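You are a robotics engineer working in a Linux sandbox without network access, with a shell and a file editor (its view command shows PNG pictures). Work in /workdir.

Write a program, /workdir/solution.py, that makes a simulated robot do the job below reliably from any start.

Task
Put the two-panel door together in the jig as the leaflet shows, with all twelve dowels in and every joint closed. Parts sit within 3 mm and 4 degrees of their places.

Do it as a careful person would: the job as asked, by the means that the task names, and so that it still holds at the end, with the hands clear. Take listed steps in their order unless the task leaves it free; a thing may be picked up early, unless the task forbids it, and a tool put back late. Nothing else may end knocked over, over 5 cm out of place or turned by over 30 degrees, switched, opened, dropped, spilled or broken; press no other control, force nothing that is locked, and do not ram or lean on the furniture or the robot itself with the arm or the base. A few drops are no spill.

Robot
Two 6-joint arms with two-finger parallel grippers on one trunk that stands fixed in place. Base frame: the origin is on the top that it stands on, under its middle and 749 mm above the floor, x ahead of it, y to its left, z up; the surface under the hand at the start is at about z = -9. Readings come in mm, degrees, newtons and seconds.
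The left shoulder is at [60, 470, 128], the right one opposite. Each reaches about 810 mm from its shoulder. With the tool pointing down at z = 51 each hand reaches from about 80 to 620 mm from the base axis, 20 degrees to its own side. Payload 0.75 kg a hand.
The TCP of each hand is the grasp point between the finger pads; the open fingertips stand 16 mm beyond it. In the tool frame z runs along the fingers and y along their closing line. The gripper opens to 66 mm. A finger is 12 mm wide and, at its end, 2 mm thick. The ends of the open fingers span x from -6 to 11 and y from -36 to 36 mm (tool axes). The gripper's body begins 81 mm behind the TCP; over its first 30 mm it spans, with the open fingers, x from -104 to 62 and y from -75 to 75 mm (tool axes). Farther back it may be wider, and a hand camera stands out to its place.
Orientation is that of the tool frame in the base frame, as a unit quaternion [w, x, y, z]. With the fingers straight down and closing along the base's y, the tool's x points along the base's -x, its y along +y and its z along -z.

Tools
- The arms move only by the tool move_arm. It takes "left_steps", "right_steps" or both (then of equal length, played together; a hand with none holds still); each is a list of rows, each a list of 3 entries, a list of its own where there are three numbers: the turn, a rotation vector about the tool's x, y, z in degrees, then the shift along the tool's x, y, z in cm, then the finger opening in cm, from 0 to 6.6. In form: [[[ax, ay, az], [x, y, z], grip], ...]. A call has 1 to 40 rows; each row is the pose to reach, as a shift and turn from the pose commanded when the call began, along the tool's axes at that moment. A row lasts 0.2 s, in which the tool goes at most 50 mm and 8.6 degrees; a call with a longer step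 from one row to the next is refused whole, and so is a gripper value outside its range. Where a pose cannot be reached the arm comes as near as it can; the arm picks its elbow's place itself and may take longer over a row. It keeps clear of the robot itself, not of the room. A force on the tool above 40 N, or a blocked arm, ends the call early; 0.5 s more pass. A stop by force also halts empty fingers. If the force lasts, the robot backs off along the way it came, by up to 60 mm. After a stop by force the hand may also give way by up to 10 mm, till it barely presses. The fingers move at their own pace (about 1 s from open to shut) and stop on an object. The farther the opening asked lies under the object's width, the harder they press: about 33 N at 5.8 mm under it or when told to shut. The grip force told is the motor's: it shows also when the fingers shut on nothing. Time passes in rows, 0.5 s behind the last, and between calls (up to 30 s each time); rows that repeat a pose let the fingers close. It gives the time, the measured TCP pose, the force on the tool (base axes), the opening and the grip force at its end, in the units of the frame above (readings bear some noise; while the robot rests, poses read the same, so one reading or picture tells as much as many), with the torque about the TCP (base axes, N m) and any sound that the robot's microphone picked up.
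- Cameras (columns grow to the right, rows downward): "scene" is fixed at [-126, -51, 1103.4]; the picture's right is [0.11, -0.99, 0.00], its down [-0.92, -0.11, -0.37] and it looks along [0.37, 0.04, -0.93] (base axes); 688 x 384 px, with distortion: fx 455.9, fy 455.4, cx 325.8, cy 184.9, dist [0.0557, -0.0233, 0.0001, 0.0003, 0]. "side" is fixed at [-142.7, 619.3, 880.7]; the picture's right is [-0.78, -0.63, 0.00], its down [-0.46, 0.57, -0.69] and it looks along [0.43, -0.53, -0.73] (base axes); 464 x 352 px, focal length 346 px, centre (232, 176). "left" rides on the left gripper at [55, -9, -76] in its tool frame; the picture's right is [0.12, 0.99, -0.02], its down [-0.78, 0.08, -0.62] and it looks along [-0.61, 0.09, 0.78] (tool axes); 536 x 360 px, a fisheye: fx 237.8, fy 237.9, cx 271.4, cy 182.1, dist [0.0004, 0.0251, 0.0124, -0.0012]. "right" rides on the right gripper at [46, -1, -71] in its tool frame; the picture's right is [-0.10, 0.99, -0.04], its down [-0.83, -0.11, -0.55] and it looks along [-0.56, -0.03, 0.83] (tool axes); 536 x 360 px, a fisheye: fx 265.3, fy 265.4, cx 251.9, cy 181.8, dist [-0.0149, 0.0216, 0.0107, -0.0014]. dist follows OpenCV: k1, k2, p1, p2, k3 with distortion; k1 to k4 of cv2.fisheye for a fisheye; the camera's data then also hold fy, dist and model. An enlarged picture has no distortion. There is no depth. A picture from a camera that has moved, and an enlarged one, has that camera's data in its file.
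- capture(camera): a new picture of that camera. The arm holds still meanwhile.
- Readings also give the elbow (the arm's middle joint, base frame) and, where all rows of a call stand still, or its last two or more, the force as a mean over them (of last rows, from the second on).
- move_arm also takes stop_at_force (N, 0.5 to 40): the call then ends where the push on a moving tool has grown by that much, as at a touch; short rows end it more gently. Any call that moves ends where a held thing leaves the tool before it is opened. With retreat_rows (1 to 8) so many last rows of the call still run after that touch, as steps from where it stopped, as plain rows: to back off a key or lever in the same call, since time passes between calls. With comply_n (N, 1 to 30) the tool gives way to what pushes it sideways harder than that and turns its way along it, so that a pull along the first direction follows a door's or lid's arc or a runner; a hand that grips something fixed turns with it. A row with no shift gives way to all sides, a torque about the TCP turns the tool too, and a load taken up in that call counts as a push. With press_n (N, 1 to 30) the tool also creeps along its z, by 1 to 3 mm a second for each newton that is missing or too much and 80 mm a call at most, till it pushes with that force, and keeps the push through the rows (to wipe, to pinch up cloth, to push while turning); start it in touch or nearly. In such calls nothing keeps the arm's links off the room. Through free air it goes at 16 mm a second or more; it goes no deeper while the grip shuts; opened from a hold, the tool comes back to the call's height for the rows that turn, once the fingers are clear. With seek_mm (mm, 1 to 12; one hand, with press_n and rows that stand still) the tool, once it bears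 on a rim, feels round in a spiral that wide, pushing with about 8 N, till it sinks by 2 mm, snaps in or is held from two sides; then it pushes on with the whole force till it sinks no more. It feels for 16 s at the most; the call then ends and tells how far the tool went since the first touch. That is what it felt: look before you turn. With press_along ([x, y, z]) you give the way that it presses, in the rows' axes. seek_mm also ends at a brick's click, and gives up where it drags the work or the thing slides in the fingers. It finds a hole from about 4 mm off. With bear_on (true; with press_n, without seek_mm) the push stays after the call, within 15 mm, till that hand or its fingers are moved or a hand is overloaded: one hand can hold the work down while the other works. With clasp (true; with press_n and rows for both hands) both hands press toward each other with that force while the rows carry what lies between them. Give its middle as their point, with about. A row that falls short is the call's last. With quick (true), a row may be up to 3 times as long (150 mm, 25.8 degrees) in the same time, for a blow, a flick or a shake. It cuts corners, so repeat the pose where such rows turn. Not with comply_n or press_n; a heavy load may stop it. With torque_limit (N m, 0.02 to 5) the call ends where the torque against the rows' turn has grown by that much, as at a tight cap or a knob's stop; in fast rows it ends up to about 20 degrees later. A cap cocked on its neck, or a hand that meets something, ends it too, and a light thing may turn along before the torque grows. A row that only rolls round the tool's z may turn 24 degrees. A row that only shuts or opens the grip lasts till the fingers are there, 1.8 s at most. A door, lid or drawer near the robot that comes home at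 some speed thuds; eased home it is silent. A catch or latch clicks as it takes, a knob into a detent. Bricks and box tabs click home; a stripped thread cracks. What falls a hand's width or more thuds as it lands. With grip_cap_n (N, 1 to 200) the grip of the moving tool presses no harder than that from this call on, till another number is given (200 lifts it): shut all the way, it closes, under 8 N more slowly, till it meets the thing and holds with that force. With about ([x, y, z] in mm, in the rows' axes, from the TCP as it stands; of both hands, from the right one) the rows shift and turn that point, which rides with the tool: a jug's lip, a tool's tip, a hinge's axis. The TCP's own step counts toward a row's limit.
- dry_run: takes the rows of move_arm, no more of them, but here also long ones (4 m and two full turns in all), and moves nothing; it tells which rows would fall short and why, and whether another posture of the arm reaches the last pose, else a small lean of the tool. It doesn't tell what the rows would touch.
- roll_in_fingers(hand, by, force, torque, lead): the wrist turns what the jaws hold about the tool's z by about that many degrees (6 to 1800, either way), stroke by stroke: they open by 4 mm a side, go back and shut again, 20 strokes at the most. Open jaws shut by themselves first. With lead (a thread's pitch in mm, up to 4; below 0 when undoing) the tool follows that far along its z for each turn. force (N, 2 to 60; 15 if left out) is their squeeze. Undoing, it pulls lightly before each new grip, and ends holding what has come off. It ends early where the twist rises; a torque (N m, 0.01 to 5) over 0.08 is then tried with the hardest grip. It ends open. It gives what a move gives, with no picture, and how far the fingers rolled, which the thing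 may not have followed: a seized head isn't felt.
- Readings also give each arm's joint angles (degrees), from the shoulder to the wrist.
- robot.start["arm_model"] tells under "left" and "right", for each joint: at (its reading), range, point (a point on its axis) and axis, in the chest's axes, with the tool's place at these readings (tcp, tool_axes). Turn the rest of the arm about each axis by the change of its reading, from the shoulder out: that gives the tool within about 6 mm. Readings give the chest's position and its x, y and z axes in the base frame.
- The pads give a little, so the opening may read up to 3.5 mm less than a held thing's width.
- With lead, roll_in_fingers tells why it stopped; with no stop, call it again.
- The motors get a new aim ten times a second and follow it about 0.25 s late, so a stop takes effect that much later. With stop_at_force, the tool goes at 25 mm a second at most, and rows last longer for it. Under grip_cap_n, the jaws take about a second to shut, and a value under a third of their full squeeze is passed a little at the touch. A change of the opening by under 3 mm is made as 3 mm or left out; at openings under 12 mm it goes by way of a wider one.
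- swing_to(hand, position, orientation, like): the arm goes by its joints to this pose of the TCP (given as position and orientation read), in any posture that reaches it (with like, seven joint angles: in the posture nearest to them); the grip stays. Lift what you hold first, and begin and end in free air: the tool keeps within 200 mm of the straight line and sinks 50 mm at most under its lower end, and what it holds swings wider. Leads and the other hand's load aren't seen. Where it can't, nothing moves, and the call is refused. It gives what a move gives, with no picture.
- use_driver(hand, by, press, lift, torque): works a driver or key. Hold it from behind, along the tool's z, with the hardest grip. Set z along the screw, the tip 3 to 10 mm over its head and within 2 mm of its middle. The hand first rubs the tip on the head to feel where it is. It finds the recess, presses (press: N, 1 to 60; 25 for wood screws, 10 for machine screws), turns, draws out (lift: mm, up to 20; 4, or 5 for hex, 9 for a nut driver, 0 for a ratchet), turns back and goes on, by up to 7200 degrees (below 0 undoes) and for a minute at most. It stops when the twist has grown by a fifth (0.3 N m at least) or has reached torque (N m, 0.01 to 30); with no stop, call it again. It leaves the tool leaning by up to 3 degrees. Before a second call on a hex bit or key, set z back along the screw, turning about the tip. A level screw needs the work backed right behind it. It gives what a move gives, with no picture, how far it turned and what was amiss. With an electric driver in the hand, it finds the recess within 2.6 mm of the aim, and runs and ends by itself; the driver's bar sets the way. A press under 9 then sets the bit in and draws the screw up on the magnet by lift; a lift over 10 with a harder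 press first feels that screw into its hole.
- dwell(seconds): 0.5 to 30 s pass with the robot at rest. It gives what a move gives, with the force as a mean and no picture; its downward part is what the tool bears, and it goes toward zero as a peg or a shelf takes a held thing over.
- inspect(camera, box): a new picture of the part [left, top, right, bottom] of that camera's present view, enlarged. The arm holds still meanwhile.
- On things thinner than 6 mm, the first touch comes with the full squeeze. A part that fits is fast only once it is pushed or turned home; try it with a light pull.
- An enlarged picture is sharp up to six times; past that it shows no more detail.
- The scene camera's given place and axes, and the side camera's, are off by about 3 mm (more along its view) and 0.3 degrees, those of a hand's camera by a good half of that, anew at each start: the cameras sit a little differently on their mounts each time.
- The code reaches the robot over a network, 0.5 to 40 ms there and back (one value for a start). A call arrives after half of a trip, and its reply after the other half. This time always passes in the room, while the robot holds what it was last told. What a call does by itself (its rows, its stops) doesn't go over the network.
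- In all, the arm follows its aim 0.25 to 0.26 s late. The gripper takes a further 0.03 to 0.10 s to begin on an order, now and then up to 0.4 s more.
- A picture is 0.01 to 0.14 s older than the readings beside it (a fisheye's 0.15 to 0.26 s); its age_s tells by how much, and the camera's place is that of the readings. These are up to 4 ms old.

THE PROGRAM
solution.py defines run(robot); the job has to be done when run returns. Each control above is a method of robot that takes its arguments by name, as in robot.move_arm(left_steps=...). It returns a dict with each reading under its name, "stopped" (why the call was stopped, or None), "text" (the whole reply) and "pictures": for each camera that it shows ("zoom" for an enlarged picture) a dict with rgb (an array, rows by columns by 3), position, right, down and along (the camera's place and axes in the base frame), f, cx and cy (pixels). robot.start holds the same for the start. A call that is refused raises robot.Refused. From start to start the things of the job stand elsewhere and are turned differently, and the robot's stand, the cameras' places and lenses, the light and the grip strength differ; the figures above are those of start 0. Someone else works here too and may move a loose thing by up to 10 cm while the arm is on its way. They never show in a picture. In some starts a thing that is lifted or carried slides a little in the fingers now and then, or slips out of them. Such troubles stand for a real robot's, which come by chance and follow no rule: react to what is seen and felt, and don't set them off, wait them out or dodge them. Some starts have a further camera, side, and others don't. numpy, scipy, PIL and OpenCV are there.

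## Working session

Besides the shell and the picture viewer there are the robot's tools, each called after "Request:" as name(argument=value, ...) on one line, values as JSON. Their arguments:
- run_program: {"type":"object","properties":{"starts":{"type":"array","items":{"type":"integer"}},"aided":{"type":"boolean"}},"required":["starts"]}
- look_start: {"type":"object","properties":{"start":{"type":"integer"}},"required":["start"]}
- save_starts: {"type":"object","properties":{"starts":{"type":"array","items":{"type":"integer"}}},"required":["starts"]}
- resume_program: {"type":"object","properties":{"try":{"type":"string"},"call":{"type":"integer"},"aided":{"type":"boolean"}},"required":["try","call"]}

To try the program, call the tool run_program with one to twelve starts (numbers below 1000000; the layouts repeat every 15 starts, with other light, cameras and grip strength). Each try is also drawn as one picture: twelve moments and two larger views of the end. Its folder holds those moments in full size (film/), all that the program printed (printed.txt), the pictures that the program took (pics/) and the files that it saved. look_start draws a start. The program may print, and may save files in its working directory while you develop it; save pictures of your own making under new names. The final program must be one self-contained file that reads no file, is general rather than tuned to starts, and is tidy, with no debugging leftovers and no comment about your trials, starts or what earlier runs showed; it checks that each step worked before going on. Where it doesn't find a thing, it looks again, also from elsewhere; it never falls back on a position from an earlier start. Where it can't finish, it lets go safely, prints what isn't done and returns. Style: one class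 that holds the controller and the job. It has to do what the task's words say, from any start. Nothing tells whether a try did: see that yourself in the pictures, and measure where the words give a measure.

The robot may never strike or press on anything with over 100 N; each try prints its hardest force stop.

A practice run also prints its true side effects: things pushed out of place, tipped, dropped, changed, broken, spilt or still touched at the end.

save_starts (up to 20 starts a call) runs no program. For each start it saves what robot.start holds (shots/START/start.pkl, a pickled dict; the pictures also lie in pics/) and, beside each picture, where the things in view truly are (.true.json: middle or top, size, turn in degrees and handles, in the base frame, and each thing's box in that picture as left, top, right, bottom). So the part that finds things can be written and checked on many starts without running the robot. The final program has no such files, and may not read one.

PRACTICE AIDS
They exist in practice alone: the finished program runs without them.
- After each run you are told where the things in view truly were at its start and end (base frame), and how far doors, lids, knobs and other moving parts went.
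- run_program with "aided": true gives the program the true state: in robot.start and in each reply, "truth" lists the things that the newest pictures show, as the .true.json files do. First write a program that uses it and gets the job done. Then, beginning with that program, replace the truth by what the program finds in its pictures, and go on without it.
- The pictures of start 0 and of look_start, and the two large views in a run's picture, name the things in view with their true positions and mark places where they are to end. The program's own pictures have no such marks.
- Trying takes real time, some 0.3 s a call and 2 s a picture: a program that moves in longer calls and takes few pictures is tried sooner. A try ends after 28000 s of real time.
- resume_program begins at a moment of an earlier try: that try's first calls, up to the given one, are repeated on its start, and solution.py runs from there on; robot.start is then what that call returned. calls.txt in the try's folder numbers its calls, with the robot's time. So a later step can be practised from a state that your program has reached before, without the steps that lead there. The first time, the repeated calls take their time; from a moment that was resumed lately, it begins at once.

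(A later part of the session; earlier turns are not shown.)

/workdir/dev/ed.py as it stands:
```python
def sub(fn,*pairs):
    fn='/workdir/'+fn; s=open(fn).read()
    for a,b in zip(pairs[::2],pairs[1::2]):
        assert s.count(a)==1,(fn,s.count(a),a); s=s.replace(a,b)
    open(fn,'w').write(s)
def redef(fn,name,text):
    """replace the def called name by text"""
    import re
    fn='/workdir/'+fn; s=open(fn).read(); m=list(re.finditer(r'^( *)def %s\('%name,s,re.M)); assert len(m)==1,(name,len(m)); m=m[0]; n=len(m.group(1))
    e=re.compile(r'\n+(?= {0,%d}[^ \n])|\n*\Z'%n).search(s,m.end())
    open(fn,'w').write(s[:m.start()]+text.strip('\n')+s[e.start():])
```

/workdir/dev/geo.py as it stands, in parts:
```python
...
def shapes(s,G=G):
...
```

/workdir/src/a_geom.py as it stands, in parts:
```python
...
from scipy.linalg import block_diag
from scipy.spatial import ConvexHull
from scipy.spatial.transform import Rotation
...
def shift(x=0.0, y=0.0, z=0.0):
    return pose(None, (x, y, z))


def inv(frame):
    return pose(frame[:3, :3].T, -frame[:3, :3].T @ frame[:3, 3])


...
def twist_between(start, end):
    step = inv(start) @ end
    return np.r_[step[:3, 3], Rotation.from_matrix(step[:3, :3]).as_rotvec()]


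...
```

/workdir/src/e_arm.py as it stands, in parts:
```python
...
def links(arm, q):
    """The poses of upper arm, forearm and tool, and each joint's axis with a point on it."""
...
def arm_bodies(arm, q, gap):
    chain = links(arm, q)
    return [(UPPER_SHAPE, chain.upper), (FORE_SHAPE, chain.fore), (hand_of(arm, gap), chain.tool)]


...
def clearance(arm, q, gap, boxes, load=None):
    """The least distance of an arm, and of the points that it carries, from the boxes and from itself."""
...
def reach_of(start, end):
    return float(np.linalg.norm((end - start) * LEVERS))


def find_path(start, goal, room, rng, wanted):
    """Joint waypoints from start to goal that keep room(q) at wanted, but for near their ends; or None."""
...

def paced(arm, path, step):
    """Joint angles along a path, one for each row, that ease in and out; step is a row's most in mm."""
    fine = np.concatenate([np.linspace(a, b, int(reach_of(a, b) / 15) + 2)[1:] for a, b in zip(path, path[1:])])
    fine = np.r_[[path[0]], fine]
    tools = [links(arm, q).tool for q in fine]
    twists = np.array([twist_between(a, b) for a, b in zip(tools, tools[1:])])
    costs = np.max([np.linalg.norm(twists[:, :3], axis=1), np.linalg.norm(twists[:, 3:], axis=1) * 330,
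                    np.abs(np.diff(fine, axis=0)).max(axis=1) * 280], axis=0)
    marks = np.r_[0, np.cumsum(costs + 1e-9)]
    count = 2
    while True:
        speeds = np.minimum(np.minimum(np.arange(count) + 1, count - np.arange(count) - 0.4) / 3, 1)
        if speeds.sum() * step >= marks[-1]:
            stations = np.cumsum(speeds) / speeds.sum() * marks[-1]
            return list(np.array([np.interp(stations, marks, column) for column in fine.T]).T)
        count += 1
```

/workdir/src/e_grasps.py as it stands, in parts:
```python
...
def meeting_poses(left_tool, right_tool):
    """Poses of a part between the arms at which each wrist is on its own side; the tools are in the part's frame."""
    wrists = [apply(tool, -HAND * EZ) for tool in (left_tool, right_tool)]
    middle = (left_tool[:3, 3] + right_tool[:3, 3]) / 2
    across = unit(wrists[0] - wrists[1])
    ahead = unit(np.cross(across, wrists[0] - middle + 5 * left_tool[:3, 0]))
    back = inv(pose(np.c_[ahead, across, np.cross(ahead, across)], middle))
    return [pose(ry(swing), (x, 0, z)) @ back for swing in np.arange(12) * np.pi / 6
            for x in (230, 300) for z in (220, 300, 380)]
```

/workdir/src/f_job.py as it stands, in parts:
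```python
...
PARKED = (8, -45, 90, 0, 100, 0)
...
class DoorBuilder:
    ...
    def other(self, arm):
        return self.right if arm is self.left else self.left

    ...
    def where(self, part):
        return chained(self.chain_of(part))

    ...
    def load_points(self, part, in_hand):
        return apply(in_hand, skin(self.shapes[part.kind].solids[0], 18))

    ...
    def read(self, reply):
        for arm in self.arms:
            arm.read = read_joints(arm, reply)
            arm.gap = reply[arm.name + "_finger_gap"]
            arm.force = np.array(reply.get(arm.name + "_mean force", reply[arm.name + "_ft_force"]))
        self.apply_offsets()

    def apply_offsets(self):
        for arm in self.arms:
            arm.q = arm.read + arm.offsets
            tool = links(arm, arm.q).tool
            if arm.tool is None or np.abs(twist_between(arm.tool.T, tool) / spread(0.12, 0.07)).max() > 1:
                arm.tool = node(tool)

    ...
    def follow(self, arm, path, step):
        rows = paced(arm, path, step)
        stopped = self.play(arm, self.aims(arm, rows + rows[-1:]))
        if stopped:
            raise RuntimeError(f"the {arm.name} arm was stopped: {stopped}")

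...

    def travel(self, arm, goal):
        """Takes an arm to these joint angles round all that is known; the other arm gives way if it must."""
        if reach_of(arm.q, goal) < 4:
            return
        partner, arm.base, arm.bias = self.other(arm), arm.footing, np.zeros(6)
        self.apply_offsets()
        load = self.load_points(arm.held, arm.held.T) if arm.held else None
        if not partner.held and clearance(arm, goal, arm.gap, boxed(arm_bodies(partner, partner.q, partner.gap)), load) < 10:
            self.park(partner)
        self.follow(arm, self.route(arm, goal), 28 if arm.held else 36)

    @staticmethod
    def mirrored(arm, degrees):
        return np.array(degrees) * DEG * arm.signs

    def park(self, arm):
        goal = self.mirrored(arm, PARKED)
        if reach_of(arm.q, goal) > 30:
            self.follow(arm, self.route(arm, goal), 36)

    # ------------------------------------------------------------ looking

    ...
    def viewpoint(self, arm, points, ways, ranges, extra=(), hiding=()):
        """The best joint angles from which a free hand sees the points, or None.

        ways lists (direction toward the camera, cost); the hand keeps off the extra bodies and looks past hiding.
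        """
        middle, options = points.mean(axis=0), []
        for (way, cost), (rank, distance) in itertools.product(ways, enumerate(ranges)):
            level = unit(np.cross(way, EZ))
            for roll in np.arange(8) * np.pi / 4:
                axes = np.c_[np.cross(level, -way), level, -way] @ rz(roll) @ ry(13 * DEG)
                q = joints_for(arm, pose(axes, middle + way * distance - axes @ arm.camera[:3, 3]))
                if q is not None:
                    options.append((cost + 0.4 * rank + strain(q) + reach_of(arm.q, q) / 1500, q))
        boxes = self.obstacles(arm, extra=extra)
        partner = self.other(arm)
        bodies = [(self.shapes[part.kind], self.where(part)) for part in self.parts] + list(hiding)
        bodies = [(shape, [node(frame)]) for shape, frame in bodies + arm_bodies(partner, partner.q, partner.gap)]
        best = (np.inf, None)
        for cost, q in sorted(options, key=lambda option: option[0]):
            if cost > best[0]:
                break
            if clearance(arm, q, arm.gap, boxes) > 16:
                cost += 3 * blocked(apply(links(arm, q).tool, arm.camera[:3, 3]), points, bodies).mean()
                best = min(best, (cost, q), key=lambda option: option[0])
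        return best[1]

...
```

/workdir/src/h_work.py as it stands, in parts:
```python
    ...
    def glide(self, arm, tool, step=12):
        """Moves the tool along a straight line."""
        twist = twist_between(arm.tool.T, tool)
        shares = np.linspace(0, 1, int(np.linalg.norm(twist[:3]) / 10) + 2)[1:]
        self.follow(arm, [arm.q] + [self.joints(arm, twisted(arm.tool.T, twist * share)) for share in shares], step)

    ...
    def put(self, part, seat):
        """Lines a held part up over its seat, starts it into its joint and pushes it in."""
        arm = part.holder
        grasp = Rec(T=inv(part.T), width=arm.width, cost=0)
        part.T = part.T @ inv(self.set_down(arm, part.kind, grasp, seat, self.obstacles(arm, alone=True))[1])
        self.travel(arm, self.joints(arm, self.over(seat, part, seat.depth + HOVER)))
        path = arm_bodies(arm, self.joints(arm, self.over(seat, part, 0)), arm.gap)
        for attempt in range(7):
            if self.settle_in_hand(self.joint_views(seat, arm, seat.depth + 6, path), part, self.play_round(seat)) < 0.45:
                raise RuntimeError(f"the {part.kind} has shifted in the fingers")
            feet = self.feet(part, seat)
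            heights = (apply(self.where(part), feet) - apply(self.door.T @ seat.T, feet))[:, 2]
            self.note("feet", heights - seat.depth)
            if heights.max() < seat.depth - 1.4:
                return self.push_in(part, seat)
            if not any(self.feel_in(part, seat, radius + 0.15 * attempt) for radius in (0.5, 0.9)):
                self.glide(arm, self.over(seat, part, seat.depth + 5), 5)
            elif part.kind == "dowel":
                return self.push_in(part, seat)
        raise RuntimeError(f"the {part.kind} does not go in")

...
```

```bash
cd /workdir && cat src/c_vision.py src/d_survey.py
```

```text
# ---------------------------------------------------------------- fitting outlines to pictures

def camera_pose(picture):
    axes = np.c_[picture["right"], picture["down"], picture["along"]]
    return pose(Rotation.from_matrix(axes).as_matrix(), picture["position"])


def make_view(picture, chain, things, screens=()):
    """A picture with its camera's chain of poses, the (shape, chain) pairs in it and what else hides them."""
    image = cv2.GaussianBlur(np.asarray(picture["rgb"], np.float32), (0, 0), 0.7)
    image *= 110.0 / max(np.percentile(image[::6, ::6].mean(axis=2), 70), 25.0)
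    grain = np.median(np.linalg.norm(image[::4, 2::4] - image[::4, :-2:4], axis=2))
    return Rec(image=image, f=picture["f"], centre=np.array([picture["cx"], picture["cy"]]) - 0.5, chain=list(chain),
               things=list(things), screens=list(screens), floor=max(2.0, 0.6 * grain), nearness=None)


def project(view, points):
    local = apply(inv(chained(view.chain)), points)
    depth = np.maximum(local[..., 2:], 1e-3)
    return local[..., :2] / depth * view.f + view.centre, local[..., 2]


def colours(view, pixels):
    flat = np.asarray(pixels, np.float32).reshape(len(pixels), -1, 2)
    got = cv2.remap(view.image, flat[..., 0], flat[..., 1], cv2.INTER_LINEAR, borderMode=cv2.BORDER_REPLICATE)
    return got.reshape(np.shape(pixels)[:-1] + (3,))


def in_frame(view, pixels, depth, border=4):
    size = np.array(view.image.shape[1::-1])
    return (depth > 15) & (pixels > border).all(axis=-1) & (pixels < size - 1 - border).all(axis=-1)


def blocked(eye, points, bodies):
    """Which points a convex solid of the (shape, chain) pairs hides from the eye."""
    out = np.zeros(len(points), bool)
    if not len(points):
        return out
    for shape, chain in bodies:
        back = inv(chained(chain))
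        start = apply(back, eye)
        rays = apply(back, points) - start
        lengths = np.linalg.norm(rays, axis=1)
        for solid in shape.solids:
            along = np.clip(rays @ (solid.middle - start) / lengths ** 2, 0, 1)
            close = np.linalg.norm(start + rays * along[:, None] - solid.middle, axis=1) < solid.radius
            which = np.flatnonzero(close & ~out)
            if not len(which):
                continue
            rate = rays[which] @ solid.planes[:, :3].T
            rate[np.abs(rate) < 1e-9] = 1e-9
            at = -(solid.planes[:, :3] @ start + solid.planes[:, 3] + 0.15) / rate
            enter = np.where(rate < 0, at, 0).max(axis=1).clip(0)
            leave = np.where(rate > 0, at, 1).min(axis=1).clip(max=1)
            out[which] = leave > enter
    return out


def seen(view, points):
    pixels, depth = project(view, points)
    return in_frame(view, pixels, depth) & ~blocked(chained(view.chain)[:3, 3], points, view.things + view.screens)


def outline(view, shape, chain, pitch):
    """Points of a shape's edges that show in a view, with their directions, in the shape's frame."""
    frame = chained(chain)
    eye = chained(view.chain)[:3, 3]
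    local_eye = apply(inv(frame), eye)
    sight = unit(local_eye - shape.edges[:, 0])
    fronts = np.einsum("nj,nkj->nk", sight, shape.edges[:, 2:])
    facing = fronts.prod(axis=1) < 0 if shape.blunt else fronts.max(axis=1) > 0.1
    points, ways, lines = [shape.edges[facing, 0]], [shape.edges[facing, 1]], [shape.lines[facing]]
    for number, rod in enumerate(shape.rods):
        rod_points, rod_ways, rod_lines = rod_outline(rod, local_eye)
        points.append(rod_points)
        ways.append(rod_ways)
        lines.append(rod_lines + 1000 + 20 * number)
    points, ways, lines = np.concatenate(points), np.concatenate(ways), np.concatenate(lines)
    pixels, depth = project(view, apply(frame, points))
    keep = np.flatnonzero(in_frame(view, pixels, depth))
    cells = (pixels[keep] // pitch).astype(np.int64)
    keep = keep[np.unique((lines[keep] * 1000 + cells[:, 0]) * 1000 + cells[:, 1], return_index=True)[1]]
    keep = keep[~blocked(eye, apply(frame, points[keep]), view.things + view.screens)]
    return Rec(view=view, shape=shape, chain=chain, points=points[keep], ways=ways[keep], lines=lines[keep])


def locate(trace):
    frame = chained(trace.chain)
    trace.world = apply(frame, trace.points)
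    trace.pixels, trace.depth = project(trace.view, trace.world)


def pixel_jacobian(trace, nodes):
    """How a trace's pixels move with a twist of each node: points x 2 x (6 a node)."""
    view = trace.view
    axes = chained(view.chain)[:3, :3]
    flat = (trace.pixels - view.centre) / view.f
    by_world = (axes.T[None, :2] - flat[:, :, None] * axes.T[None, 2:]) * (view.f / trace.depth)[:, None, None]
    out = np.zeros((len(flat), 2, 6 * len(nodes)))
    for sign, chain in ((1, trace.chain), (-1, view.chain)):
        frame = np.eye(4)
        for link in chain:
            frame = frame @ link.T
            for k, free in enumerate(nodes):
                if free is link:
                    by_shift = sign * by_world @ frame[:3, :3]
                    out[:, :, 6 * k:6 * k + 3] += by_shift
                    out[:, :, 6 * k + 3:6 * k + 6] += np.cross(apply(inv(frame), trace.world)[:, None], by_shift)
    return out


def traces_of(views, nodes, pitch, only=None):
    traces = []
    for view in views:
        for shape, chain in view.things:
            moves = any(sum(link is free for link in chain + view.chain) == 1 for free in nodes) or not nodes
            if not moves or (only is not None and not any(chain[-1] is link for link in only)):
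                continue
            trace = outline(view, shape, chain, pitch)
            if len(trace.points):
                locate(trace)
                ahead = project(view, apply(chained(chain), trace.points + 0.2 * trace.ways))[0]
                trace.along = unit(ahead - trace.pixels)
                trace.normal = trace.along[:, ::-1] * [1, -1]
                traces.append(trace)
    return traces


def find_edges(trace, reach):
    """Looks across each outline point for up to four steps in colour."""
    steps = np.arange(-int(reach) - 2, int(reach) + 3)
    spots = (trace.pixels[:, None, None] + trace.normal[:, None, None] * steps[None, :, None, None]
             + trace.along[:, None, None] * np.array([-1.3, 0, 1.3])[None, None, :, None])
    profile = colours(trace.view, spots).mean(axis=2)
    slope = np.linalg.norm(profile[:, 2:] - profile[:, :-2], axis=2) / 2
    before, here, after = slope[:, :-2], slope[:, 1:-1], slope[:, 2:]
    peaks = np.where((here > before) & (here >= after) & (here > trace.view.floor), here, 0)
    offsets = steps[2:-2] + 0.5 * (before - after) / np.minimum(before - 2 * here + after, -1e-6)
    best = np.argsort(-peaks, axis=1)[:, :4]
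    strength = np.take_along_axis(peaks, best, axis=1)
    trace.trust = strength ** 2 / (strength ** 2 + (3 * trace.view.floor) ** 2)
    offsets = np.where(strength > 0, np.take_along_axis(offsets, best, axis=1), 0)
    trace.found = (trace.pixels * trace.normal).sum(axis=1)[:, None] + offsets


def match_edges(trace, width):
    """Gives each outline point its likeliest edge, the distance to it and a weight."""
    gaps = trace.found - (trace.pixels * trace.normal).sum(axis=1)[:, None]
    weights = trace.trust / (1 + (gaps / width) ** 2) ** 2
    pick = weights.argmax(axis=1)[:, None]
    trace.gap = np.take_along_axis(gaps, pick, axis=1)[:, 0]
    trace.weight = np.take_along_axis(weights, pick, axis=1)[:, 0]


def fit(views, free, reaches=(8, 4, 2), only=None, shared=None):
    """Moves nodes till the outlines lie on the pictures' edges.

    free lists (node, spread[, expected pose]). Each column of shared is a further source of error that twists all
    nodes together; its size is given back as "sources".
    """
    nodes = [entry[0] for entry in free]
    means = [entry[2] if len(entry) > 2 else entry[0].T.copy() for entry in free]
    size = 6 * len(nodes)
    shared = np.zeros((size, 0)) if shared is None else shared
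    own = block_diag(*[np.diag(entry[1]) if np.ndim(entry[1]) == 1 else entry[1] for entry in free])
    prior = np.linalg.inv(own @ own.T + shared @ shared.T + 1e-10 * np.eye(size))

    def strayed():
        return np.concatenate([twist_between(mean, link.T) for link, mean in zip(nodes, means)])

    traces, info = [], prior
    for reach in reaches:
        traces = traces_of(views, nodes, 8, only)
        for trace in traces:
            find_edges(trace, reach)
            trace.rows = np.einsum("ni,nij->nj", trace.normal, pixel_jacobian(trace, nodes))
            counts = np.unique(trace.lines, return_inverse=True, return_counts=True)
            trace.share = 1 / (0.35 ** 2 + 0.2 ** 2 * counts[2][counts[1]])
        for width in np.maximum(np.array([0.8, 0.6, 0.45, 0.35]) * reach, 1.0):
            info, pull = prior.copy(), -prior @ strayed()
            for trace in traces:
                locate(trace)
                match_edges(trace, width)
                weighted = trace.rows.T * (trace.weight * trace.share / max(width / 1.5, 1) ** 2)
                info += weighted @ trace.rows
                pull += weighted @ trace.gap
            for link, step in zip(nodes, np.linalg.solve(info, pull).reshape(-1, 6)):
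                link.T = twisted(link.T, step)
    for trace in traces:
        locate(trace)
        match_edges(trace, 1.5)
    return Rec(traces=traces, doubt=np.linalg.inv(info), sources=shared.T @ prior @ strayed())


def support(traces, link=None):
    """The share of outline points that lie on an edge, and their number."""
    hits = [(np.abs(t.gap) < 1.3) & (t.weight > 0.05) for t in traces if link is None or t.chain[-1] is link]
    hits = np.concatenate(hits) if hits else np.zeros(0)
    return hits.sum() / max(len(hits), 1), int(hits.sum())


def agreement(views, link):
    """The share of a thing's outline that lies within a third of a millimetre of an edge; short lines count more."""
    hits, total = 0.0, 0.5
    for trace in traces_of(views, [], 8, [link]):
        find_edges(trace, 5)
        match_edges(trace, 2.5)
        _, line_of, counts = np.unique(trace.lines, return_inverse=True, return_counts=True)
        weights = counts[line_of] ** -0.5
        hits += weights @ ((np.abs(trace.gap) < np.maximum(1.4, trace.view.f / trace.depth / 3)) & (trace.weight > 0.02))
        total += weights.sum()
    return hits / total


def edge_nearness(view):
    """For eight directions, each pixel's distance to the next edge that runs that way."""
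    if view.nearness is None:
        smooth = cv2.GaussianBlur(view.image, (0, 0), 0.8)
        gx, gy = (cv2.Sobel(smooth, cv2.CV_32F, a, 1 - a) / 8 for a in (1, 0))
        xx, yy, xy = (gx * gx).sum(axis=2), (gy * gy).sum(axis=2), (gx * gy).sum(axis=2)
        angle = 0.5 * np.arctan2(2 * xy, xx - yy)
        size = np.sqrt(xx + yy) * 16
        edges = cv2.Canny((size * np.cos(angle)).astype(np.int16), (size * np.sin(angle)).astype(np.int16),
                          24 * view.floor, 56 * view.floor, L2gradient=True) > 0
        view.nearness = np.stack([
            cv2.distanceTransform(np.uint8(~(edges & (np.abs(np.sin(angle - k * np.pi / 8)) < 0.36))), cv2.DIST_L2, 3)
            for k in range(8)])
    return view.nearness


def search(views, link, twists, width, only=None):
    """Tries many twists of one node and keeps the one whose outlines lie nearest to edges."""
    scores = np.zeros(len(twists))
    twists = np.asarray(twists, np.float32)
    for trace in traces_of(views, [link], 14, only):
        nearness = edge_nearness(trace.view)
        bins = np.round(np.arctan2(trace.normal[:, 1], trace.normal[:, 0]) / (np.pi / 8)).astype(int) % 8
        rates = pixel_jacobian(trace, [link]).astype(np.float32)
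        for k, (pixel, rate) in enumerate(zip(trace.pixels.astype(np.float32), rates)):
            u, v = (pixel[:, None] + 0.5 + rate @ twists.T).astype(int)
            inside = (u >= 0) & (v >= 0) & (u < nearness.shape[2]) & (v < nearness.shape[1])
            scores += np.where(inside, 1 / (1 + (nearness[bins[k], v * inside, u * inside] / width) ** 2), 0.25)
    if scores.any():
        link.T = twisted(link.T, twists[scores.argmax()].astype(float))


def twist_grid(spans, mm, angle):
    """All twists within the spans in steps of mm and angle, the small ones first."""
    steps = np.r_[np.ones(3) * mm, np.ones(3) * angle]
    grid = np.array(list(itertools.product(*[np.arange(-count, count + 1) for count in np.round(spans / steps)])))
    return grid[np.argsort((grid ** 2).sum(axis=1))] * steps


# ---------------------------------------------------------------- finding things on the table

def find_slabs(view, height, size, region, yaws, count, pale):
    """Rectangles that are warmer in colour than the table, as (score, x, y, yaw) of their long side.

    region is (x from, x to, y from, y to); pale weighs lightness in, for bare wood.
    """
    cell = 2.0
    middle = np.array([region[0] + region[1], region[2] + region[3]]) / 2
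    half = int((np.hypot(region[1] - region[0], region[3] - region[2]) / 2 + size[0] / 2 + 20) / cell)
    grid = np.stack(np.meshgrid(*[np.arange(-half, half + 1) * cell] * 2), axis=-1) + middle
    pixels = project(view, np.dstack([grid, np.full(grid.shape[:2], height)]))[0]
    red, green, blue = np.log(colours(view, pixels) + 12).transpose(2, 0, 1)
    warmth = (red - blue) * (1 - pale / 2) + pale * green
    found = []
    for yaw in yaws:
        upright = cv2.getRotationMatrix2D((half, half), yaw / DEG, 1)
        turned = cv2.warpAffine(warmth, upright, warmth.shape, borderMode=cv2.BORDER_REPLICATE)
        for factor in (0.97, 1.0, 1.03):
            long, wide = (int(round(side * factor / 2 / cell)) for side in size)
            strip, cap = cv2.blur(turned, (long | 1, 3)), cv2.blur(turned, (3, 2 * wide - 3))
            sides = [np.roll(strip, (-s * (wide - 2), e * (long // 2)), (0, 1))
                     - np.roll(strip, (-s * (wide + 2), e * (long // 2)), (0, 1)) for s in (-1, 1) for e in (-1, 1)]
            sides += [np.roll(cap, -s * (long - 3), 1) - np.roll(cap, -s * (long + 3), 1) for s in (-1, 1)]
            score = np.sqrt(np.clip(sides, 0, 1)).mean(axis=0) ** 2
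            peaks = np.argwhere((score == cv2.dilate(score, np.ones((15, 15)))) & (score > 0.1))
            places = (peaks[:, ::-1] - half) * cell @ rz(yaw)[:2, :2].T + middle
            found += [(score[tuple(peak)], x, y, yaw) for peak, (x, y) in zip(peaks, places)
                      if region[0] <= x <= region[1] and region[2] <= y <= region[3]]
    kept = []
    for slab in sorted(found, reverse=True):
        apart = [np.abs(rz(-other[3])[:2, :2] @ (np.array(slab[1:3]) - other[1:3])) / size for other in kept]
        if len(kept) < count and all(gap.max() > 0.85 for gap in apart):
            kept.append(slab)
    return kept


def find_leaflet(view, height):
    """The middle of the white sheet's foot edge, the way in which it leans back, and its width; or None."""
    grid = np.stack(np.meshgrid(np.arange(400, 800, 3.0), np.arange(-150, 650, 3.0)), axis=-1)
    pixels, depth = project(view, np.dstack([grid, np.full(grid.shape[:2], height)]))
    pale = colours(view, pixels).min(axis=2) * in_frame(view, pixels, depth, 0)
    mask = cv2.morphologyEx(np.uint8(pale > 0.8 * np.percentile(pale, 96)), cv2.MORPH_OPEN, np.ones((3, 3)))
    outlines = cv2.findContours(mask, cv2.RETR_EXTERNAL, cv2.CHAIN_APPROX_SIMPLE)[0]
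    if not outlines:
        return None
    hull = cv2.approxPolyDP(cv2.convexHull(max(outlines, key=cv2.contourArea)), 2, True)[:, 0]
    corners = grid[hull[:, 1], hull[:, 0]]
    start, end = max(zip(corners, np.roll(corners, 1, axis=0)), key=lambda side: side[1][1] - side[0][1])
    return np.r_[(start + end) / 2, height], np.arctan2(start[0] - end[0], end[1] - start[1]), np.linalg.norm(end - start)


def resting_spread(frame, level, height, tilt, yaw):
    """A spread in a thing's own axes that tells level directions from the upright one."""
    up = frame[2, :3] ** 2
    return spread(level + (height - level) * up, tilt + (yaw - tilt) * up)


def groove_evidence(views, part, shape, side):
    """How strongly the middle of a long narrow face differs from its lips, and how well that face was seen."""
    long = int(shape.half.argmax())
    along, outward = np.eye(3)[long], np.eye(3)[2 - long] * side
    stations = np.r_[np.linspace(-0.75, -0.15, 15), np.linspace(0.15, 0.75, 15)]
    middles = (stations[:, None] * along + outward) * shape.half
    points = apply(part.T, middles[:, None] + np.linspace(-0.72, 0.72, 13)[:, None] * EY * shape.half)
    marks, weights = [0.0], [1e-6]
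    for view in views:
        pixels = project(view, points)[0]
        widths = np.linalg.norm(pixels[:, -1] - pixels[:, 0], axis=1)
        ahead = unit(project(view, points[:, 0] + part.T[:3, long])[0] - pixels[:, 0])
        widths *= np.sqrt(np.clip(1 - (unit(pixels[:, -1] - pixels[:, 0]) * ahead).sum(axis=1) ** 2, 0, 1))
        shown = seen(view, points[:, 0]) & seen(view, points[:, -1]) & (widths > 5)
        if shown.any():
            light = np.log(colours(view, pixels[shown]).mean(axis=2) + 5)
            rims = np.minimum(np.maximum.accumulate(light, axis=1), np.maximum.accumulate(light[:, ::-1], axis=1)[:, ::-1])
            ridges = np.maximum(np.minimum.accumulate(light, axis=1), np.minimum.accumulate(light[:, ::-1], axis=1)[:, ::-1])
            marks += list(np.maximum(rims - light, light - ridges).max(axis=1))
            weights += list(np.minimum(widths[shown], 14) - 5)
    return np.average(marks, weights=weights), sum(weights)
```

```bash
cd /workdir && cat dev/tail_common.py dev/tail_job.py dev/fake.py dev/lib.py dev/s.sh dev/ed.py
```

```text
# ---- development harness
import pickle, time, os, traceback, sys
np.set_printoptions(precision=2,suppress=True,linewidth=200)
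def draw(view,k=1,traces=None):
    if traces is None:
        traces=traces_of([view],[],8)
        for t in traces: find_edges(t,3); match_edges(t,1.5)
    im=cv2.resize(view.image.clip(0,255).astype(np.uint8),None,fx=k,fy=k,interpolation=cv2.INTER_CUBIC)[...,::-1].copy()
    for t in traces:
        if t.view is view:
            for p,g,w in zip(t.pixels,t.gap,t.weight):
                cv2.circle(im,tuple((((p+.5)*k-.5)*16).round().astype(int)),16,(0,255,0) if abs(g)<1.3 and w>.05 else (0,0,255),-1,cv2.LINE_AA,4)
    return im
def eul(T): return np.r_[T[:3,3],Rotation.from_matrix(T[:3,:3]).as_euler('ZYX',degrees=True)]
def tw(t): return t/spread(1,1)
class Proxy:
    def __init__(s,robot,n=0,keep=False): s.r=robot; s.n=n; s.start=robot.start; s.Refused=robot.Refused; s.log=[] if keep else None; s.t=0; s.truth=robot.start.get('truth')
    def __getattr__(s,name):
        f=getattr(s.r,name)
        def call(**kw):
            r=f(**kw); s.n+=1; s.t=r.get('t',s.t); s.truth=r.get('truth',s.truth); s.last=r
            if s.log is not None: s.log.append((name,kw,r))
            extra=[l for l in r['text'].split('\n') if any(w in l.lower() for w in('sound','heard','click','thud','short','stopp','microph'))]
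            if extra: print('   #%d'%s.n,' | '.join(extra)[:260])
            return r
        return call
class Replay:
    Refused=ValueError
    def __init__(s,fn): d=pickle.load(open(fn,'rb')); s.start=d['start']; s.log=d['log']; s.i=0
    def __getattr__(s,name):
        def call(**kw):
            n,k,r=s.log[s.i]; s.i+=1; assert n==name,(n,name); return r
        return call
RESUME=None; UNTIL=99; FIX=AFTER=lambda b:0; SKIP=()
def one(x): return ' '.join(str(x).replace('[','[ ').replace(']',' ]').split()).replace('[ ','[').replace(' ]',']').replace('-0. ','0 ').replace('. ',' ')
LOG=open('log.txt','w')
def log(*a,**k): print(*a,**k,file=LOG,flush=True)
RAW=open('raw.pkl','wb')
class Dev(DoorBuilder):
    def play(s,arm,aims,**o):
        a0,r0=arm.aim,arm.read; out=DoorBuilder.play(s,arm,aims,**o)
        pickle.dump(dict(n=s.robot.n,arm=arm.name,by=[sys._getframe(i).f_code.co_name for i in (1,2)],a0=a0,r0=r0,aims=np.array(aims),r=arm.read,off=arm.offsets,f=arm.force,held=arm.held and (arm.held.kind,arm.held.T),gap=arm.gap,stop=out),RAW); RAW.flush(); return out
    def save(s):
        pickle.dump({k:v for k,v in s.__dict__.items() if k not in('robot','shapes')},open('ck_%d.pkl'%s.robot.n,'wb')); log('ck%d'%s.robot.n,end=' ')
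    def note(s,tag,*a):
        n=s.robot.n
        if tag=='stir': log('%.0f/%.0f%s'%(a[2],a[0].force[2],one(a[1].round(1))),end=' ')
        elif tag=='feet': log('feet',one(a[0].round(1)),end=' ')
        elif tag=='standing': log('stands',one(a[0].round(1)),end=' ')
        elif tag=='settled':
            views,part,start,trials=a; f=sys._getframe(2)
            while f.f_code.co_name.startswith('settle'): f=f.f_back
            tag=f.f_code.co_name
            cv2.imwrite('%04d_%s.jpg'%(n,tag),np.hstack([cv2.resize(draw(v),(536,536)) for v in views]))
            log('\n#%d'%n,tag,'%.2f'%agreement(views,part),one(np.array([t[0] for t in trials])),'d',one(tw(twist_between(start,part.T)).round(1)),end=' ')
def run(robot):
    t0=time.time()
    if RESUME:
        b=Dev.__new__(Dev); b.__dict__.update(pickle.load(open('/workdir/runs/%s/ck_%d.pkl'%RESUME,'rb'))); b.robot=Proxy(robot,RESUME[1]); b.shapes=kit_shapes(b.scale); FIX(b)
    else: b=Dev(Proxy(robot))
    try:
        if not RESUME:
            vs,ov=b.take_stock(); b.steps=b.seats(); b.save(); log('scale %.3f'%b.scale,one(np.array([support(fit([v],[(node(np.eye(4)),spread(1,1)),(v.chain[0],spread(.01,.001))],(3,)).traces)[0] for v in vs+ov])))
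            cv2.imwrite('stock.jpg',np.hstack([cv2.resize(draw(b.staged(v)),(536,536)) for v in vs+ov]))
        for i,seat in enumerate(b.steps[:UNTIL]):
            if seat.done or i in SKIP: continue
            log('\n== %d %s t=%.0f'%(i,seat.kind,b.robot.t),end=' ')
            for _ in range(9):
                if not seat.done: b.advance(seat); b.save()
            assert seat.done
        AFTER(b)
        for arm in b.arms: b.park(arm)
    except Exception:
        print(traceback.format_exc()[-100:]); log(traceback.format_exc()); b.save()
        for c in ('scene','left','right'): cv2.imwrite('fail_%s.jpg'%c,b.robot.capture(camera=c)['pictures'][c]['rgb'][...,::-1])
    print('done %d real %.0f cpu %.0f'%(sum(s.done for s in b.steps),time.time()-t0,time.process_time()))
exec(open('/workdir/dev/lib.py').read()); exec(open('/workdir/dev/raw.py').read())
import traceback
def gs(g): return '%s/%s'%(one(apply(g.T,FINGERTIP).round().astype(int)),one((g.T[:3,2]*10).round().astype(int)))
class Fake(DoorBuilder):
    def note(s,*a): pass
    def say(s,*a): s.out.append(' '.join(map(str,a)))
    def aims(s,arm,path,forces=0): return [q-arm.offsets for q in path]
    def play(s,arm,aims,**o):
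        s.t+=0.5+0.2*len(aims); s.n+=1; arm.read=arm.aim=aims[-1]; arm.gap=max(arm.grip,getattr(arm,'fw',0)); s.apply_offsets()
    def follow(s,arm,path,*a,**k):
        door=[(s.shapes[p.kind],s.where(p)) for p in s.parts if p.seat and not p.holder and p.kind!='stile']
        if sys._getframe(1).f_code.co_name!='glide' and door:
            bx=boxed(door); ld=s.load_points(arm.held,arm.held.T) if arm.held else None
            c=[clearance(arm,q,arm.gap,bx,ld) for a_,b_ in zip(path,path[1:]) for q in np.linspace(a_,b_,int(reach_of(a_,b_)/20)+2)]
            if min(c)<min(c[0],c[-1])-3 and min(c)<25: s.close.append(int(min(c)))
        DoorBuilder.follow(s,arm,path,*a,**k)
    def look(s,arm,points,least=0): s.n+=1; return Rec(chain=[arm.tool,node(arm.camera)])
    def measure(s,*a,**k): pass
    def check(s,*a,**k): pass
    def settle(s,views,part,*a,**k):
        f=sys._getframe(1).f_code.co_name
        if f=='standing' or sys._getframe(2).f_code.co_name=='put':
            if len(views)<(3 if part.kind!='stile' or not s.steps[0].done else 6): s.say('VIEWS',len(views))
        if f=='standing': part.looks=getattr(part,'looks',0)+1; part.T=shift(z=([part.seat.depth-6,4,0,0,0] if part.kind=='dowel' else [4,0,0,0])[part.looks-1])@part.seat.T
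        return 1.
    def close_on(s,arm,part,grasp):
        arm.fw=grasp.width-1; DoorBuilder.close_on(s,arm,part,grasp); arm.fw=0
        part.T=twisted(shift(*PAD),s.noise.normal(size=6)*spread([1,0,1],[0,3 if part.kind=='dowel' else 1,0]))@shift(*-PAD)@part.T
        s.say(sys._getframe(2).f_code.co_name[:4].replace('adva','pass'),arm.name[0],gs(grasp))
    def push_in(s,part,seat):
        a=part.holder; s.say('in%d'%(np.arccos(-a.tool.T[2,2])/DEG),'s%.1f'%strain(a.q)); DoorBuilder.push_in(s,part,seat)
    def tamping_pose(s,*a):
        r=DoorBuilder.tamping_pose(s,*a); s.say('t'+r.arm.name[0]+'%d'%(np.arccos(-r.tool[2,2].clip(-1,1))/DEG+.5)); return r
def first(n):
    pat='034_start%d'%n if n<7 else '036_start%d'%n
    if n==1: pat='*_start1'
    fs=sorted(f for f in glob.glob('/workdir/runs/%s/ck_4?.pkl'%pat)); return fs[-1]
def make(fn,seed=0):
    b=Fake.__new__(Fake); b.__dict__.update(pickle.load(open(fn,'rb'))); b.shapes=kit_shapes(b.scale); b.t=b.n=0; b.out=[]; b.close=[]; b.noise=np.random.default_rng(seed); return b
def go(b,n,verbose):
    t0=time.time()
    for i,seat in enumerate(b.steps):
        b.out=[]; bad=0
        try:
            for k in range(9):
                if not seat.done: b.advance(seat)
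            assert seat.done
        except Exception as e: bad=1; b.say('FAIL',repr(e),[f.name for f in traceback.extract_tb(e.__traceback__)][2:])
        txt=' | '.join(b.out)
        if b.out and (i in verbose or bad or 'VIEWS' in txt or txt.count('pass')>1): print(n,i,seat.kind,txt,flush=True)
        if bad: break
    print(n,'t=%d calls=%d cpu=%d close'%(b.t,b.n,time.time()-t0),sorted(b.close)[:8],len(b.close),flush=True)
if __name__=='__main__':
    for n in eval(sys.argv[1]):
        b=make(first(n),int(os.environ.get('SEED',0))); b.steps=b.seats(); go(b,n,eval(sys.argv[2]) if len(sys.argv)>2 else ())
import glob,pickle,time,sys,os
_src=''.join(open(_f).read() for _f in sorted(glob.glob('/workdir/src/[a-y]*.py'))+['/workdir/dev/tail_common.py'])
open('/tmp/all_%d.py'%os.getpid(),'w').write(_src); exec(compile(_src,'/tmp/all_%d.py'%os.getpid(),'exec'))
def load(fn):
    b=DoorBuilder.__new__(DoorBuilder); b.__dict__.update(pickle.load(open(glob.glob('/workdir/runs/'+fn)[0],'rb'))); return b
#!/bin/bash
# s.sh RUN FROMSTEP TOSTEP : log without the stir details
awk -v a=$2 -v b=$3 '/^== /{n=$2} n>=a&&n<=b' /workdir/runs/$1/log.txt | sed -E 's/(-?[0-9]+)\/-?[0-9]+\[[-0-9.]+ [-0-9.]+ ([-0-9.]+)\]/\1:\2/g; s/ \[[-0-9. ]+\] d / d /' | grep -v '^  ' | tr '\n' ' ' | sed 's/== /\n== /g'; echo
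def sub(fn,*pairs):
    fn='/workdir/'+fn; s=open(fn).read()
    for a,b in zip(pairs[::2],pairs[1::2]):
        assert s.count(a)==1,(fn,s.count(a),a); s=s.replace(a,b)
    open(fn,'w').write(s)
def redef(fn,name,text):
    """replace the def called name by text"""
    import re
    fn='/workdir/'+fn; s=open(fn).read(); m=list(re.finditer(r'^( *)def %s\('%name,s,re.M)); assert len(m)==1,(name,len(m)); m=m[0]; n=len(m.group(1))
    e=re.compile(r'\n+(?= {0,%d}[^ \n])|\n*\Z'%n).search(s,m.end())
    open(fn,'w').write(s[:m.start()]+text.strip('\n')+s[e.start():])
```

```bash
cd /workdir && cp -r src src_run034 && cat > /tmp/e.py <<'EOF'
exec(open('/workdir/dev/ed.py').read())
redef('src/e_arm.py','boxed','''
def boxed(bodies, frail=()):
    """The boxes round the solids of (shape, pose) pairs. Distances from frail bodies count half."""
    pieces = [(piece, inv(frame), weight) for group, weight in ((bodies, 1), (frail, 0.5))
              for shape, frame in group for piece in shape.solids]
    backs = [weight * shift(*-piece.middle) @ back for piece, back, weight in pieces]
    halves = [weight * piece.half for piece, _, weight in pieces]
    return Rec(backs=np.array(backs, np.float32)[:, :3].transpose(1, 0, 2).reshape(-1, 4),
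               halves=np.array(halves, np.float32).T.reshape(-1, 1))
''')
redef('src/e_arm.py','paced','''
def paced(arm, path, step):
    """Joint angles along a path, one for each row, that ease in and out; step(q) is a row's most in mm."""
    fine = np.concatenate([np.linspace(a, b, int(reach_of(a, b) / 15) + 2)[1:] for a, b in zip(path, path[1:])])
    steps = minimum_filter1d([step(q) for q in fine], 5)
    fine = np.r_[[path[0]], fine]
    tools = [links(arm, q).tool for q in fine]
    twists = np.array([twist_between(a, b) for a, b in zip(tools, tools[1:])])
    costs = np.max([np.linalg.norm(twists[:, :3], axis=1), np.linalg.norm(twists[:, 3:], axis=1) * 330,
                    np.abs(np.diff(fine, axis=0)).max(axis=1) * 280], axis=0)
    marks = np.r_[0, np.cumsum(costs / steps + 1e-9)]
    count = 2
    while True:
        speeds = np.minimum(np.minimum(np.arange(count) + 1, count - np.arange(count) - 0.4) / 3, 1)
        if speeds.sum() >= marks[-1]:
            stations = np.cumsum(speeds) / speeds.sum() * marks[-1]
            return list(np.array([np.interp(stations, marks, column) for column in fine.T]).T)
        count += 1
''')
sub('src/a_geom.py','from scipy.spatial import ConvexHull','from scipy.ndimage import minimum_filter1d\nfrom scipy.spatial import ConvexHull')
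sub('src/e_grasps.py','for x in (230, 300) for z in (220, 300, 380)]','for x in (230, 300) for z in (220, 300, 380, 450)]')
redef('src/f_job.py','obstacles','''
    def obstacles(self, arm, skip=(), extra=(), alone=False, wary=False):
        """The boxes that an arm must keep off.

        With alone, the other arm and its load are left out; with wary, it keeps twice as far from the door.
        """
        bodies, frail = self.room + list(extra), []
        for part in self.parts:
            if part.holder is not arm and not (alone and part.holder) and not any(part is other for other in skip):
                (frail if wary and part.seat else bodies).append((self.shapes[part.kind], self.where(part)))
        if not alone:
            bodies += arm_bodies(self.other(arm), self.other(arm).q, self.other(arm).gap)
        return boxed(bodies, frail)
''')
redef('src/f_job.py','route','''
    def go(self, arm, goal, margins):
        """Takes an arm to these joint angles round all that is known, slowly where room is short. Tells if it could."""
        boxes = self.obstacles(arm, wary=True)
        load = self.load_points(arm.held, arm.held.T) if arm.held else None

        def room(q):
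            return clearance(arm, q, arm.gap, boxes, load)

        for wanted in margins:
            path = find_path(arm.q, goal, room, self.rng, wanted)
            if path:
                self.follow(arm, path, lambda q: np.clip(0.9 * room(q), 10, 26 if arm.held else 36))
                return True
        return False
''')
redef('src/f_job.py','travel','''
    def travel(self, arm, goal):
        """Takes an arm to these joint angles; the other arm gives way if it must."""
        if reach_of(arm.q, goal) < 4:
            return
        partner, arm.base, arm.bias = self.other(arm), arm.footing, np.zeros(6)
        self.apply_offsets()
        load = self.load_points(arm.held, arm.held.T) if arm.held else None
        if not partner.held and clearance(arm, goal, arm.gap, boxed(arm_bodies(partner, partner.q, partner.gap)), load) < 25:
            self.park(partner)
        if self.go(arm, goal, (20,)):
            return
        if not partner.held:
            self.park(partner)
        if not self.go(arm, goal, (20, 13)):
            self.park(arm)
            if not self.go(arm, goal, (20, 13, 8)):
                raise RuntimeError(f"the {arm.name} arm has no free way")
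''')
redef('src/f_job.py','park','''
    def park(self, arm):
        goal = self.mirrored(arm, PARKED)
        if reach_of(arm.q, goal) > 30 and not self.go(arm, goal, (20, 13, 8)):
            raise RuntimeError(f"the {arm.name} arm has no free way back")
''')
sub('src/f_job.py','boxes = self.obstacles(arm, extra=extra)','boxes = self.obstacles(arm, extra=extra, wary=True)')
sub('src/h_work.py','for share in shares], step)','for share in shares], lambda q: step)')
EOF
python3 /tmp/e.py; ls runs | tail -30 | tr '\n' ' '; ls runs/*_start1/ck_4?.pkl; cat dev/raw.py; for k in 0 2 3 4 5 6; do dev/s.sh 034_start$k 7 11 | cut -c1-420 | head -4; done
```

```text
023_start1 024_start1 025_start1 026_start1 027_start1 028_start1 029_start1 030_start1 031_start1 032_start1 033_start1 034_start0 034_start2 034_start3 034_start4 034_start5 034_start6 035_start3 036_start10 036_start11 036_start12 036_start13 036_start14 036_start7 036_start8 036_start9 037_start7 038_start7 039_start7 040_start7 runs/013_start1/ck_47.pkl
runs/014_start1/ck_46.pkl
def raws(d):
    f=open('/workdir/runs/%s/raw.pkl'%d,'rb'); out=[]
    while 1:
        try: out.append(Rec(**pickle.load(f)))
        except EOFError: return out
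def scat(sets,W=430,H=330,nc=3):
    t=[]
    for title,series in sets:
        im=np.full((H,W,3),255,np.uint8); A=np.concatenate([np.c_[x,y] for x,y in series]); lo,hi=np.percentile(A,0.2,axis=0),np.percentile(A,99.8,axis=0); lo,hi=lo-.05*(hi-lo),hi+.05*(hi-lo)
        P=lambda x,y:(int((x-lo[0])/(hi[0]-lo[0])*W),int(H-(y-lo[1])/(hi[1]-lo[1])*H))
        cv2.line(im,P(lo[0],0),P(hi[0],0),(190,)*3); cv2.line(im,P(0,lo[1]),P(0,hi[1]),(190,)*3)
        for k,(x,y) in enumerate(series):
            c=[(0,0,220),(220,0,0),(0,150,0),(0,160,220),(180,0,180),(160,160,0),(0,0,0),(120,120,120)][k%8]
            for a,b_ in zip(x,y): cv2.circle(im,P(a,b_),1,c,-1)
        cv2.putText(im,'%s x %.2f..%.2f y %.2f..%.2f'%(title,lo[0],hi[0],lo[1],hi[1]),(3,13),0,.42,(0,0,0)); cv2.rectangle(im,(0,0),(W-1,H-1),(0,0,0)); t.append(im)
    t+=[0*t[0]]*(-len(t)%nc); cv2.imwrite('/tmp/m.png',np.vstack([np.hstack(t[i:i+nc]) for i in range(0,len(t),nc)]))
def one(x): return ' '.join(str(x).replace('[','[ ').replace(']',' ]').split()).replace('[ ','[').replace(' ]',']').replace('-0. ','0 ').replace('. ',' ')



== 7 twin t=1135  #504 take 0.97 d [0.2 1.3 -0.2 -0.2 -0.1 -1.1] ck508  #519 put 0.98 d [0.6 -0.7 -0.4 0.4 -0.1 0.2] feet [13.5 13.8] 0:-1.7 1:-4.1  #531 put 0.96 d [-0.2 -0.3 0.2 0 0.1 -0.3] feet [-2.9 -3.1] 2:9.2 2:4.7 2:1.4 2:0.5 ck538  #544 standing 0.99 d [-0.1 1 0 0 -0.2 0.1] stands [[0 0.9 0.5]] ck544  
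== 8 rail t=1286  #546 take 0.97 d [-0.2 0.7 -0.7 -0.2 -0.1 -0.3] ck551  #557 hand_over 0.97 d [0 -0.2 0.3 0.1 -0.2 0.] ck564  #574 put 0.92 d [-0.4 -0.4 0 0 0 0.4] feet [12.9 12.9] 0:-0.3 1:-0.4 3:-0.5 6:-0.2 0:-0.6 1:-0.9 3:-1.1 6:-1.4  #599 put 0.96 d [-0.6 0.3 0.3 0.1 0.8 -0.1] feet [6.9 6.4] 0:-1.4 1:-4.8  #613 put 0.98 d [0.1 0.1 0 0 0.2 -0.1] feet [-3.7 -3.8] 2:10.4 2:6.4 2:4.4 2:0.8 ck620  #627 standing 0.99 
== 9 rail t=1519  #630 take 0.98 d [-0.3 0.2 -0.3 -0.1 -0.1 0.7] ck634  #643 put 0.87 d [0 0.7 0.2 0.6 -0.1 -0.2] feet [14.3 14.2] 0:-2.5 1:-5.1  #655 put 0.92 d [-0.1 0 0.6 0 0.1 0.1] feet [-4.3 -4.3] 2:8. 2:4. 2:0.4 ck661  #667 standing 0.86 d [0 -0.6 -0.4 0.6 -0.2 -0.2] stands [[0.2 0.8 0.]] ck667  

== 7 twin t=1854  #779 take 0.97 d [0.1 1.1 -0.7 0.2 0 -0.4] ck785  #795 put 0.97 d [0.2 -0.4 -0.4 0 0.4 0.] feet [14.9 14.5] 0:-2.9 1:-6.6  #808 put 0.89 d [0 -0.1 0.2 0.4 -0.1 0.1] feet [-6.3 -6.1] 2:5.4 2:0.9 ck813  #818 standing 0.94 d [-0.4 1.2 -0.9 -0.4 0 -0.1] stands [[-0.1 0.6 0.]] ck818  
== 8 rail t=1966  #820 take 0.97 d [-0.3 0.6 0 0.4 0.1 -0.7] ck826  #831 hand_over 0.97 d [0.1 0.3 0.9 -0.4 0.4 0.1] ck837  #849 put 0.94 d [-0.1 -0.3 -0.9 -0.2 0.1 -0.3] feet [13 12.7] 0:-2.4 1:-5.2  #863 put 0.97 d [0.1 0.1 -0.1 0.1 -0.1 -0.1] feet [-4.3 -4.4] 2:7.5 2:2.1 2:0.2 ck869  #878 standing 0.96 d [-0.1 0.4 0 0 0.2 0.1] stands [[-0.5 0.6 0.2]] ck878  
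== 9 rail t=2183  #881 take 0.97 d [0 1.2 0.6 0 -0.1 0.1] ck885  #895 put 0.92 d [0.2 1.3 0.7 0 -0.1 -0.2] feet [16.3 16.4] 0:-3.8  #909 put 0.91 d [-0.4 0 0 0.1 -0.1 0.2] feet [-3.4 -3.4] 2:8.7 2:4.3 2:0.1 ck915  #922 standing 0.89 d [0.3 -0.4 -0.1 0.3 -0.1 0.1] stands [[-0.1 0.4 0.1]] ck922  


== 7 twin t=1585  #703 take 0.98 d [0.2 0.5 0.2 0.4 0.1 -0.8] ck708  #716 put 0.98 d [0.2 0.6 -1.8 0.6 -0.1 -0.2] feet [19.3 19.3] 0:-1.6 1:-4.2  #729 put 0.97 d [-0.3 -0.9 0.1 -0.1 0.2 0.5] feet [-4.7 -4.9] 2:6.5 2:1. ck734  #739 standing 0.98 d [-0.5 1.5 -1.1 -0.7 0.5 -0.] stands [[-0.4 2.1 -0.1]] ck739  
== 8 rail t=1677  #741 take 0.97 d [-0.1 0.3 0.1 0.2 0 -0.1] ck745  #750 hand_over 0.94 d [-0.3 -0.2 0.7 -0.3 0.1 -0.1] ck759  #769 put 0.90 d [0.2 -0.8 -0.6 -1 0 -0.2] feet [18.8 19.2] 0:0.6 0:-1.4 1:-4.  #787 put 0.97 d [-0.8 0.8 0.4 1 0.7 -0.2] feet [-3 -3.4] 2:9.8 2:6.7 2:4.5 2:1.9 2:0.4 ck795  #803 standing 0.87 d [0.3 0.6 0 -0.3 0 0.3] stands [[-0.2 1.6 0.4]] ck803  
== 9 rail t=1858  #806 take 0.98 d [1.6 0.5 0.1 0.1 0.1 0.1] ck810  #820 put 0.95 d [-0.1 -0.1 -1 -0.3 -0.1 -0.1] feet [17.1 17.4] 0:-2.8 1:-5.8  #833 put 0.93 d [0 0.1 0.4 -0.1 0.1 0.1] feet [-5.5 -5.6] 2:5.6 2:0.5 ck838  #845 standing 0.93 d [-0.4 -1.1 0 0.8 -0.4 -0.] stands [[0.7 2 0.5]] ck845  
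```

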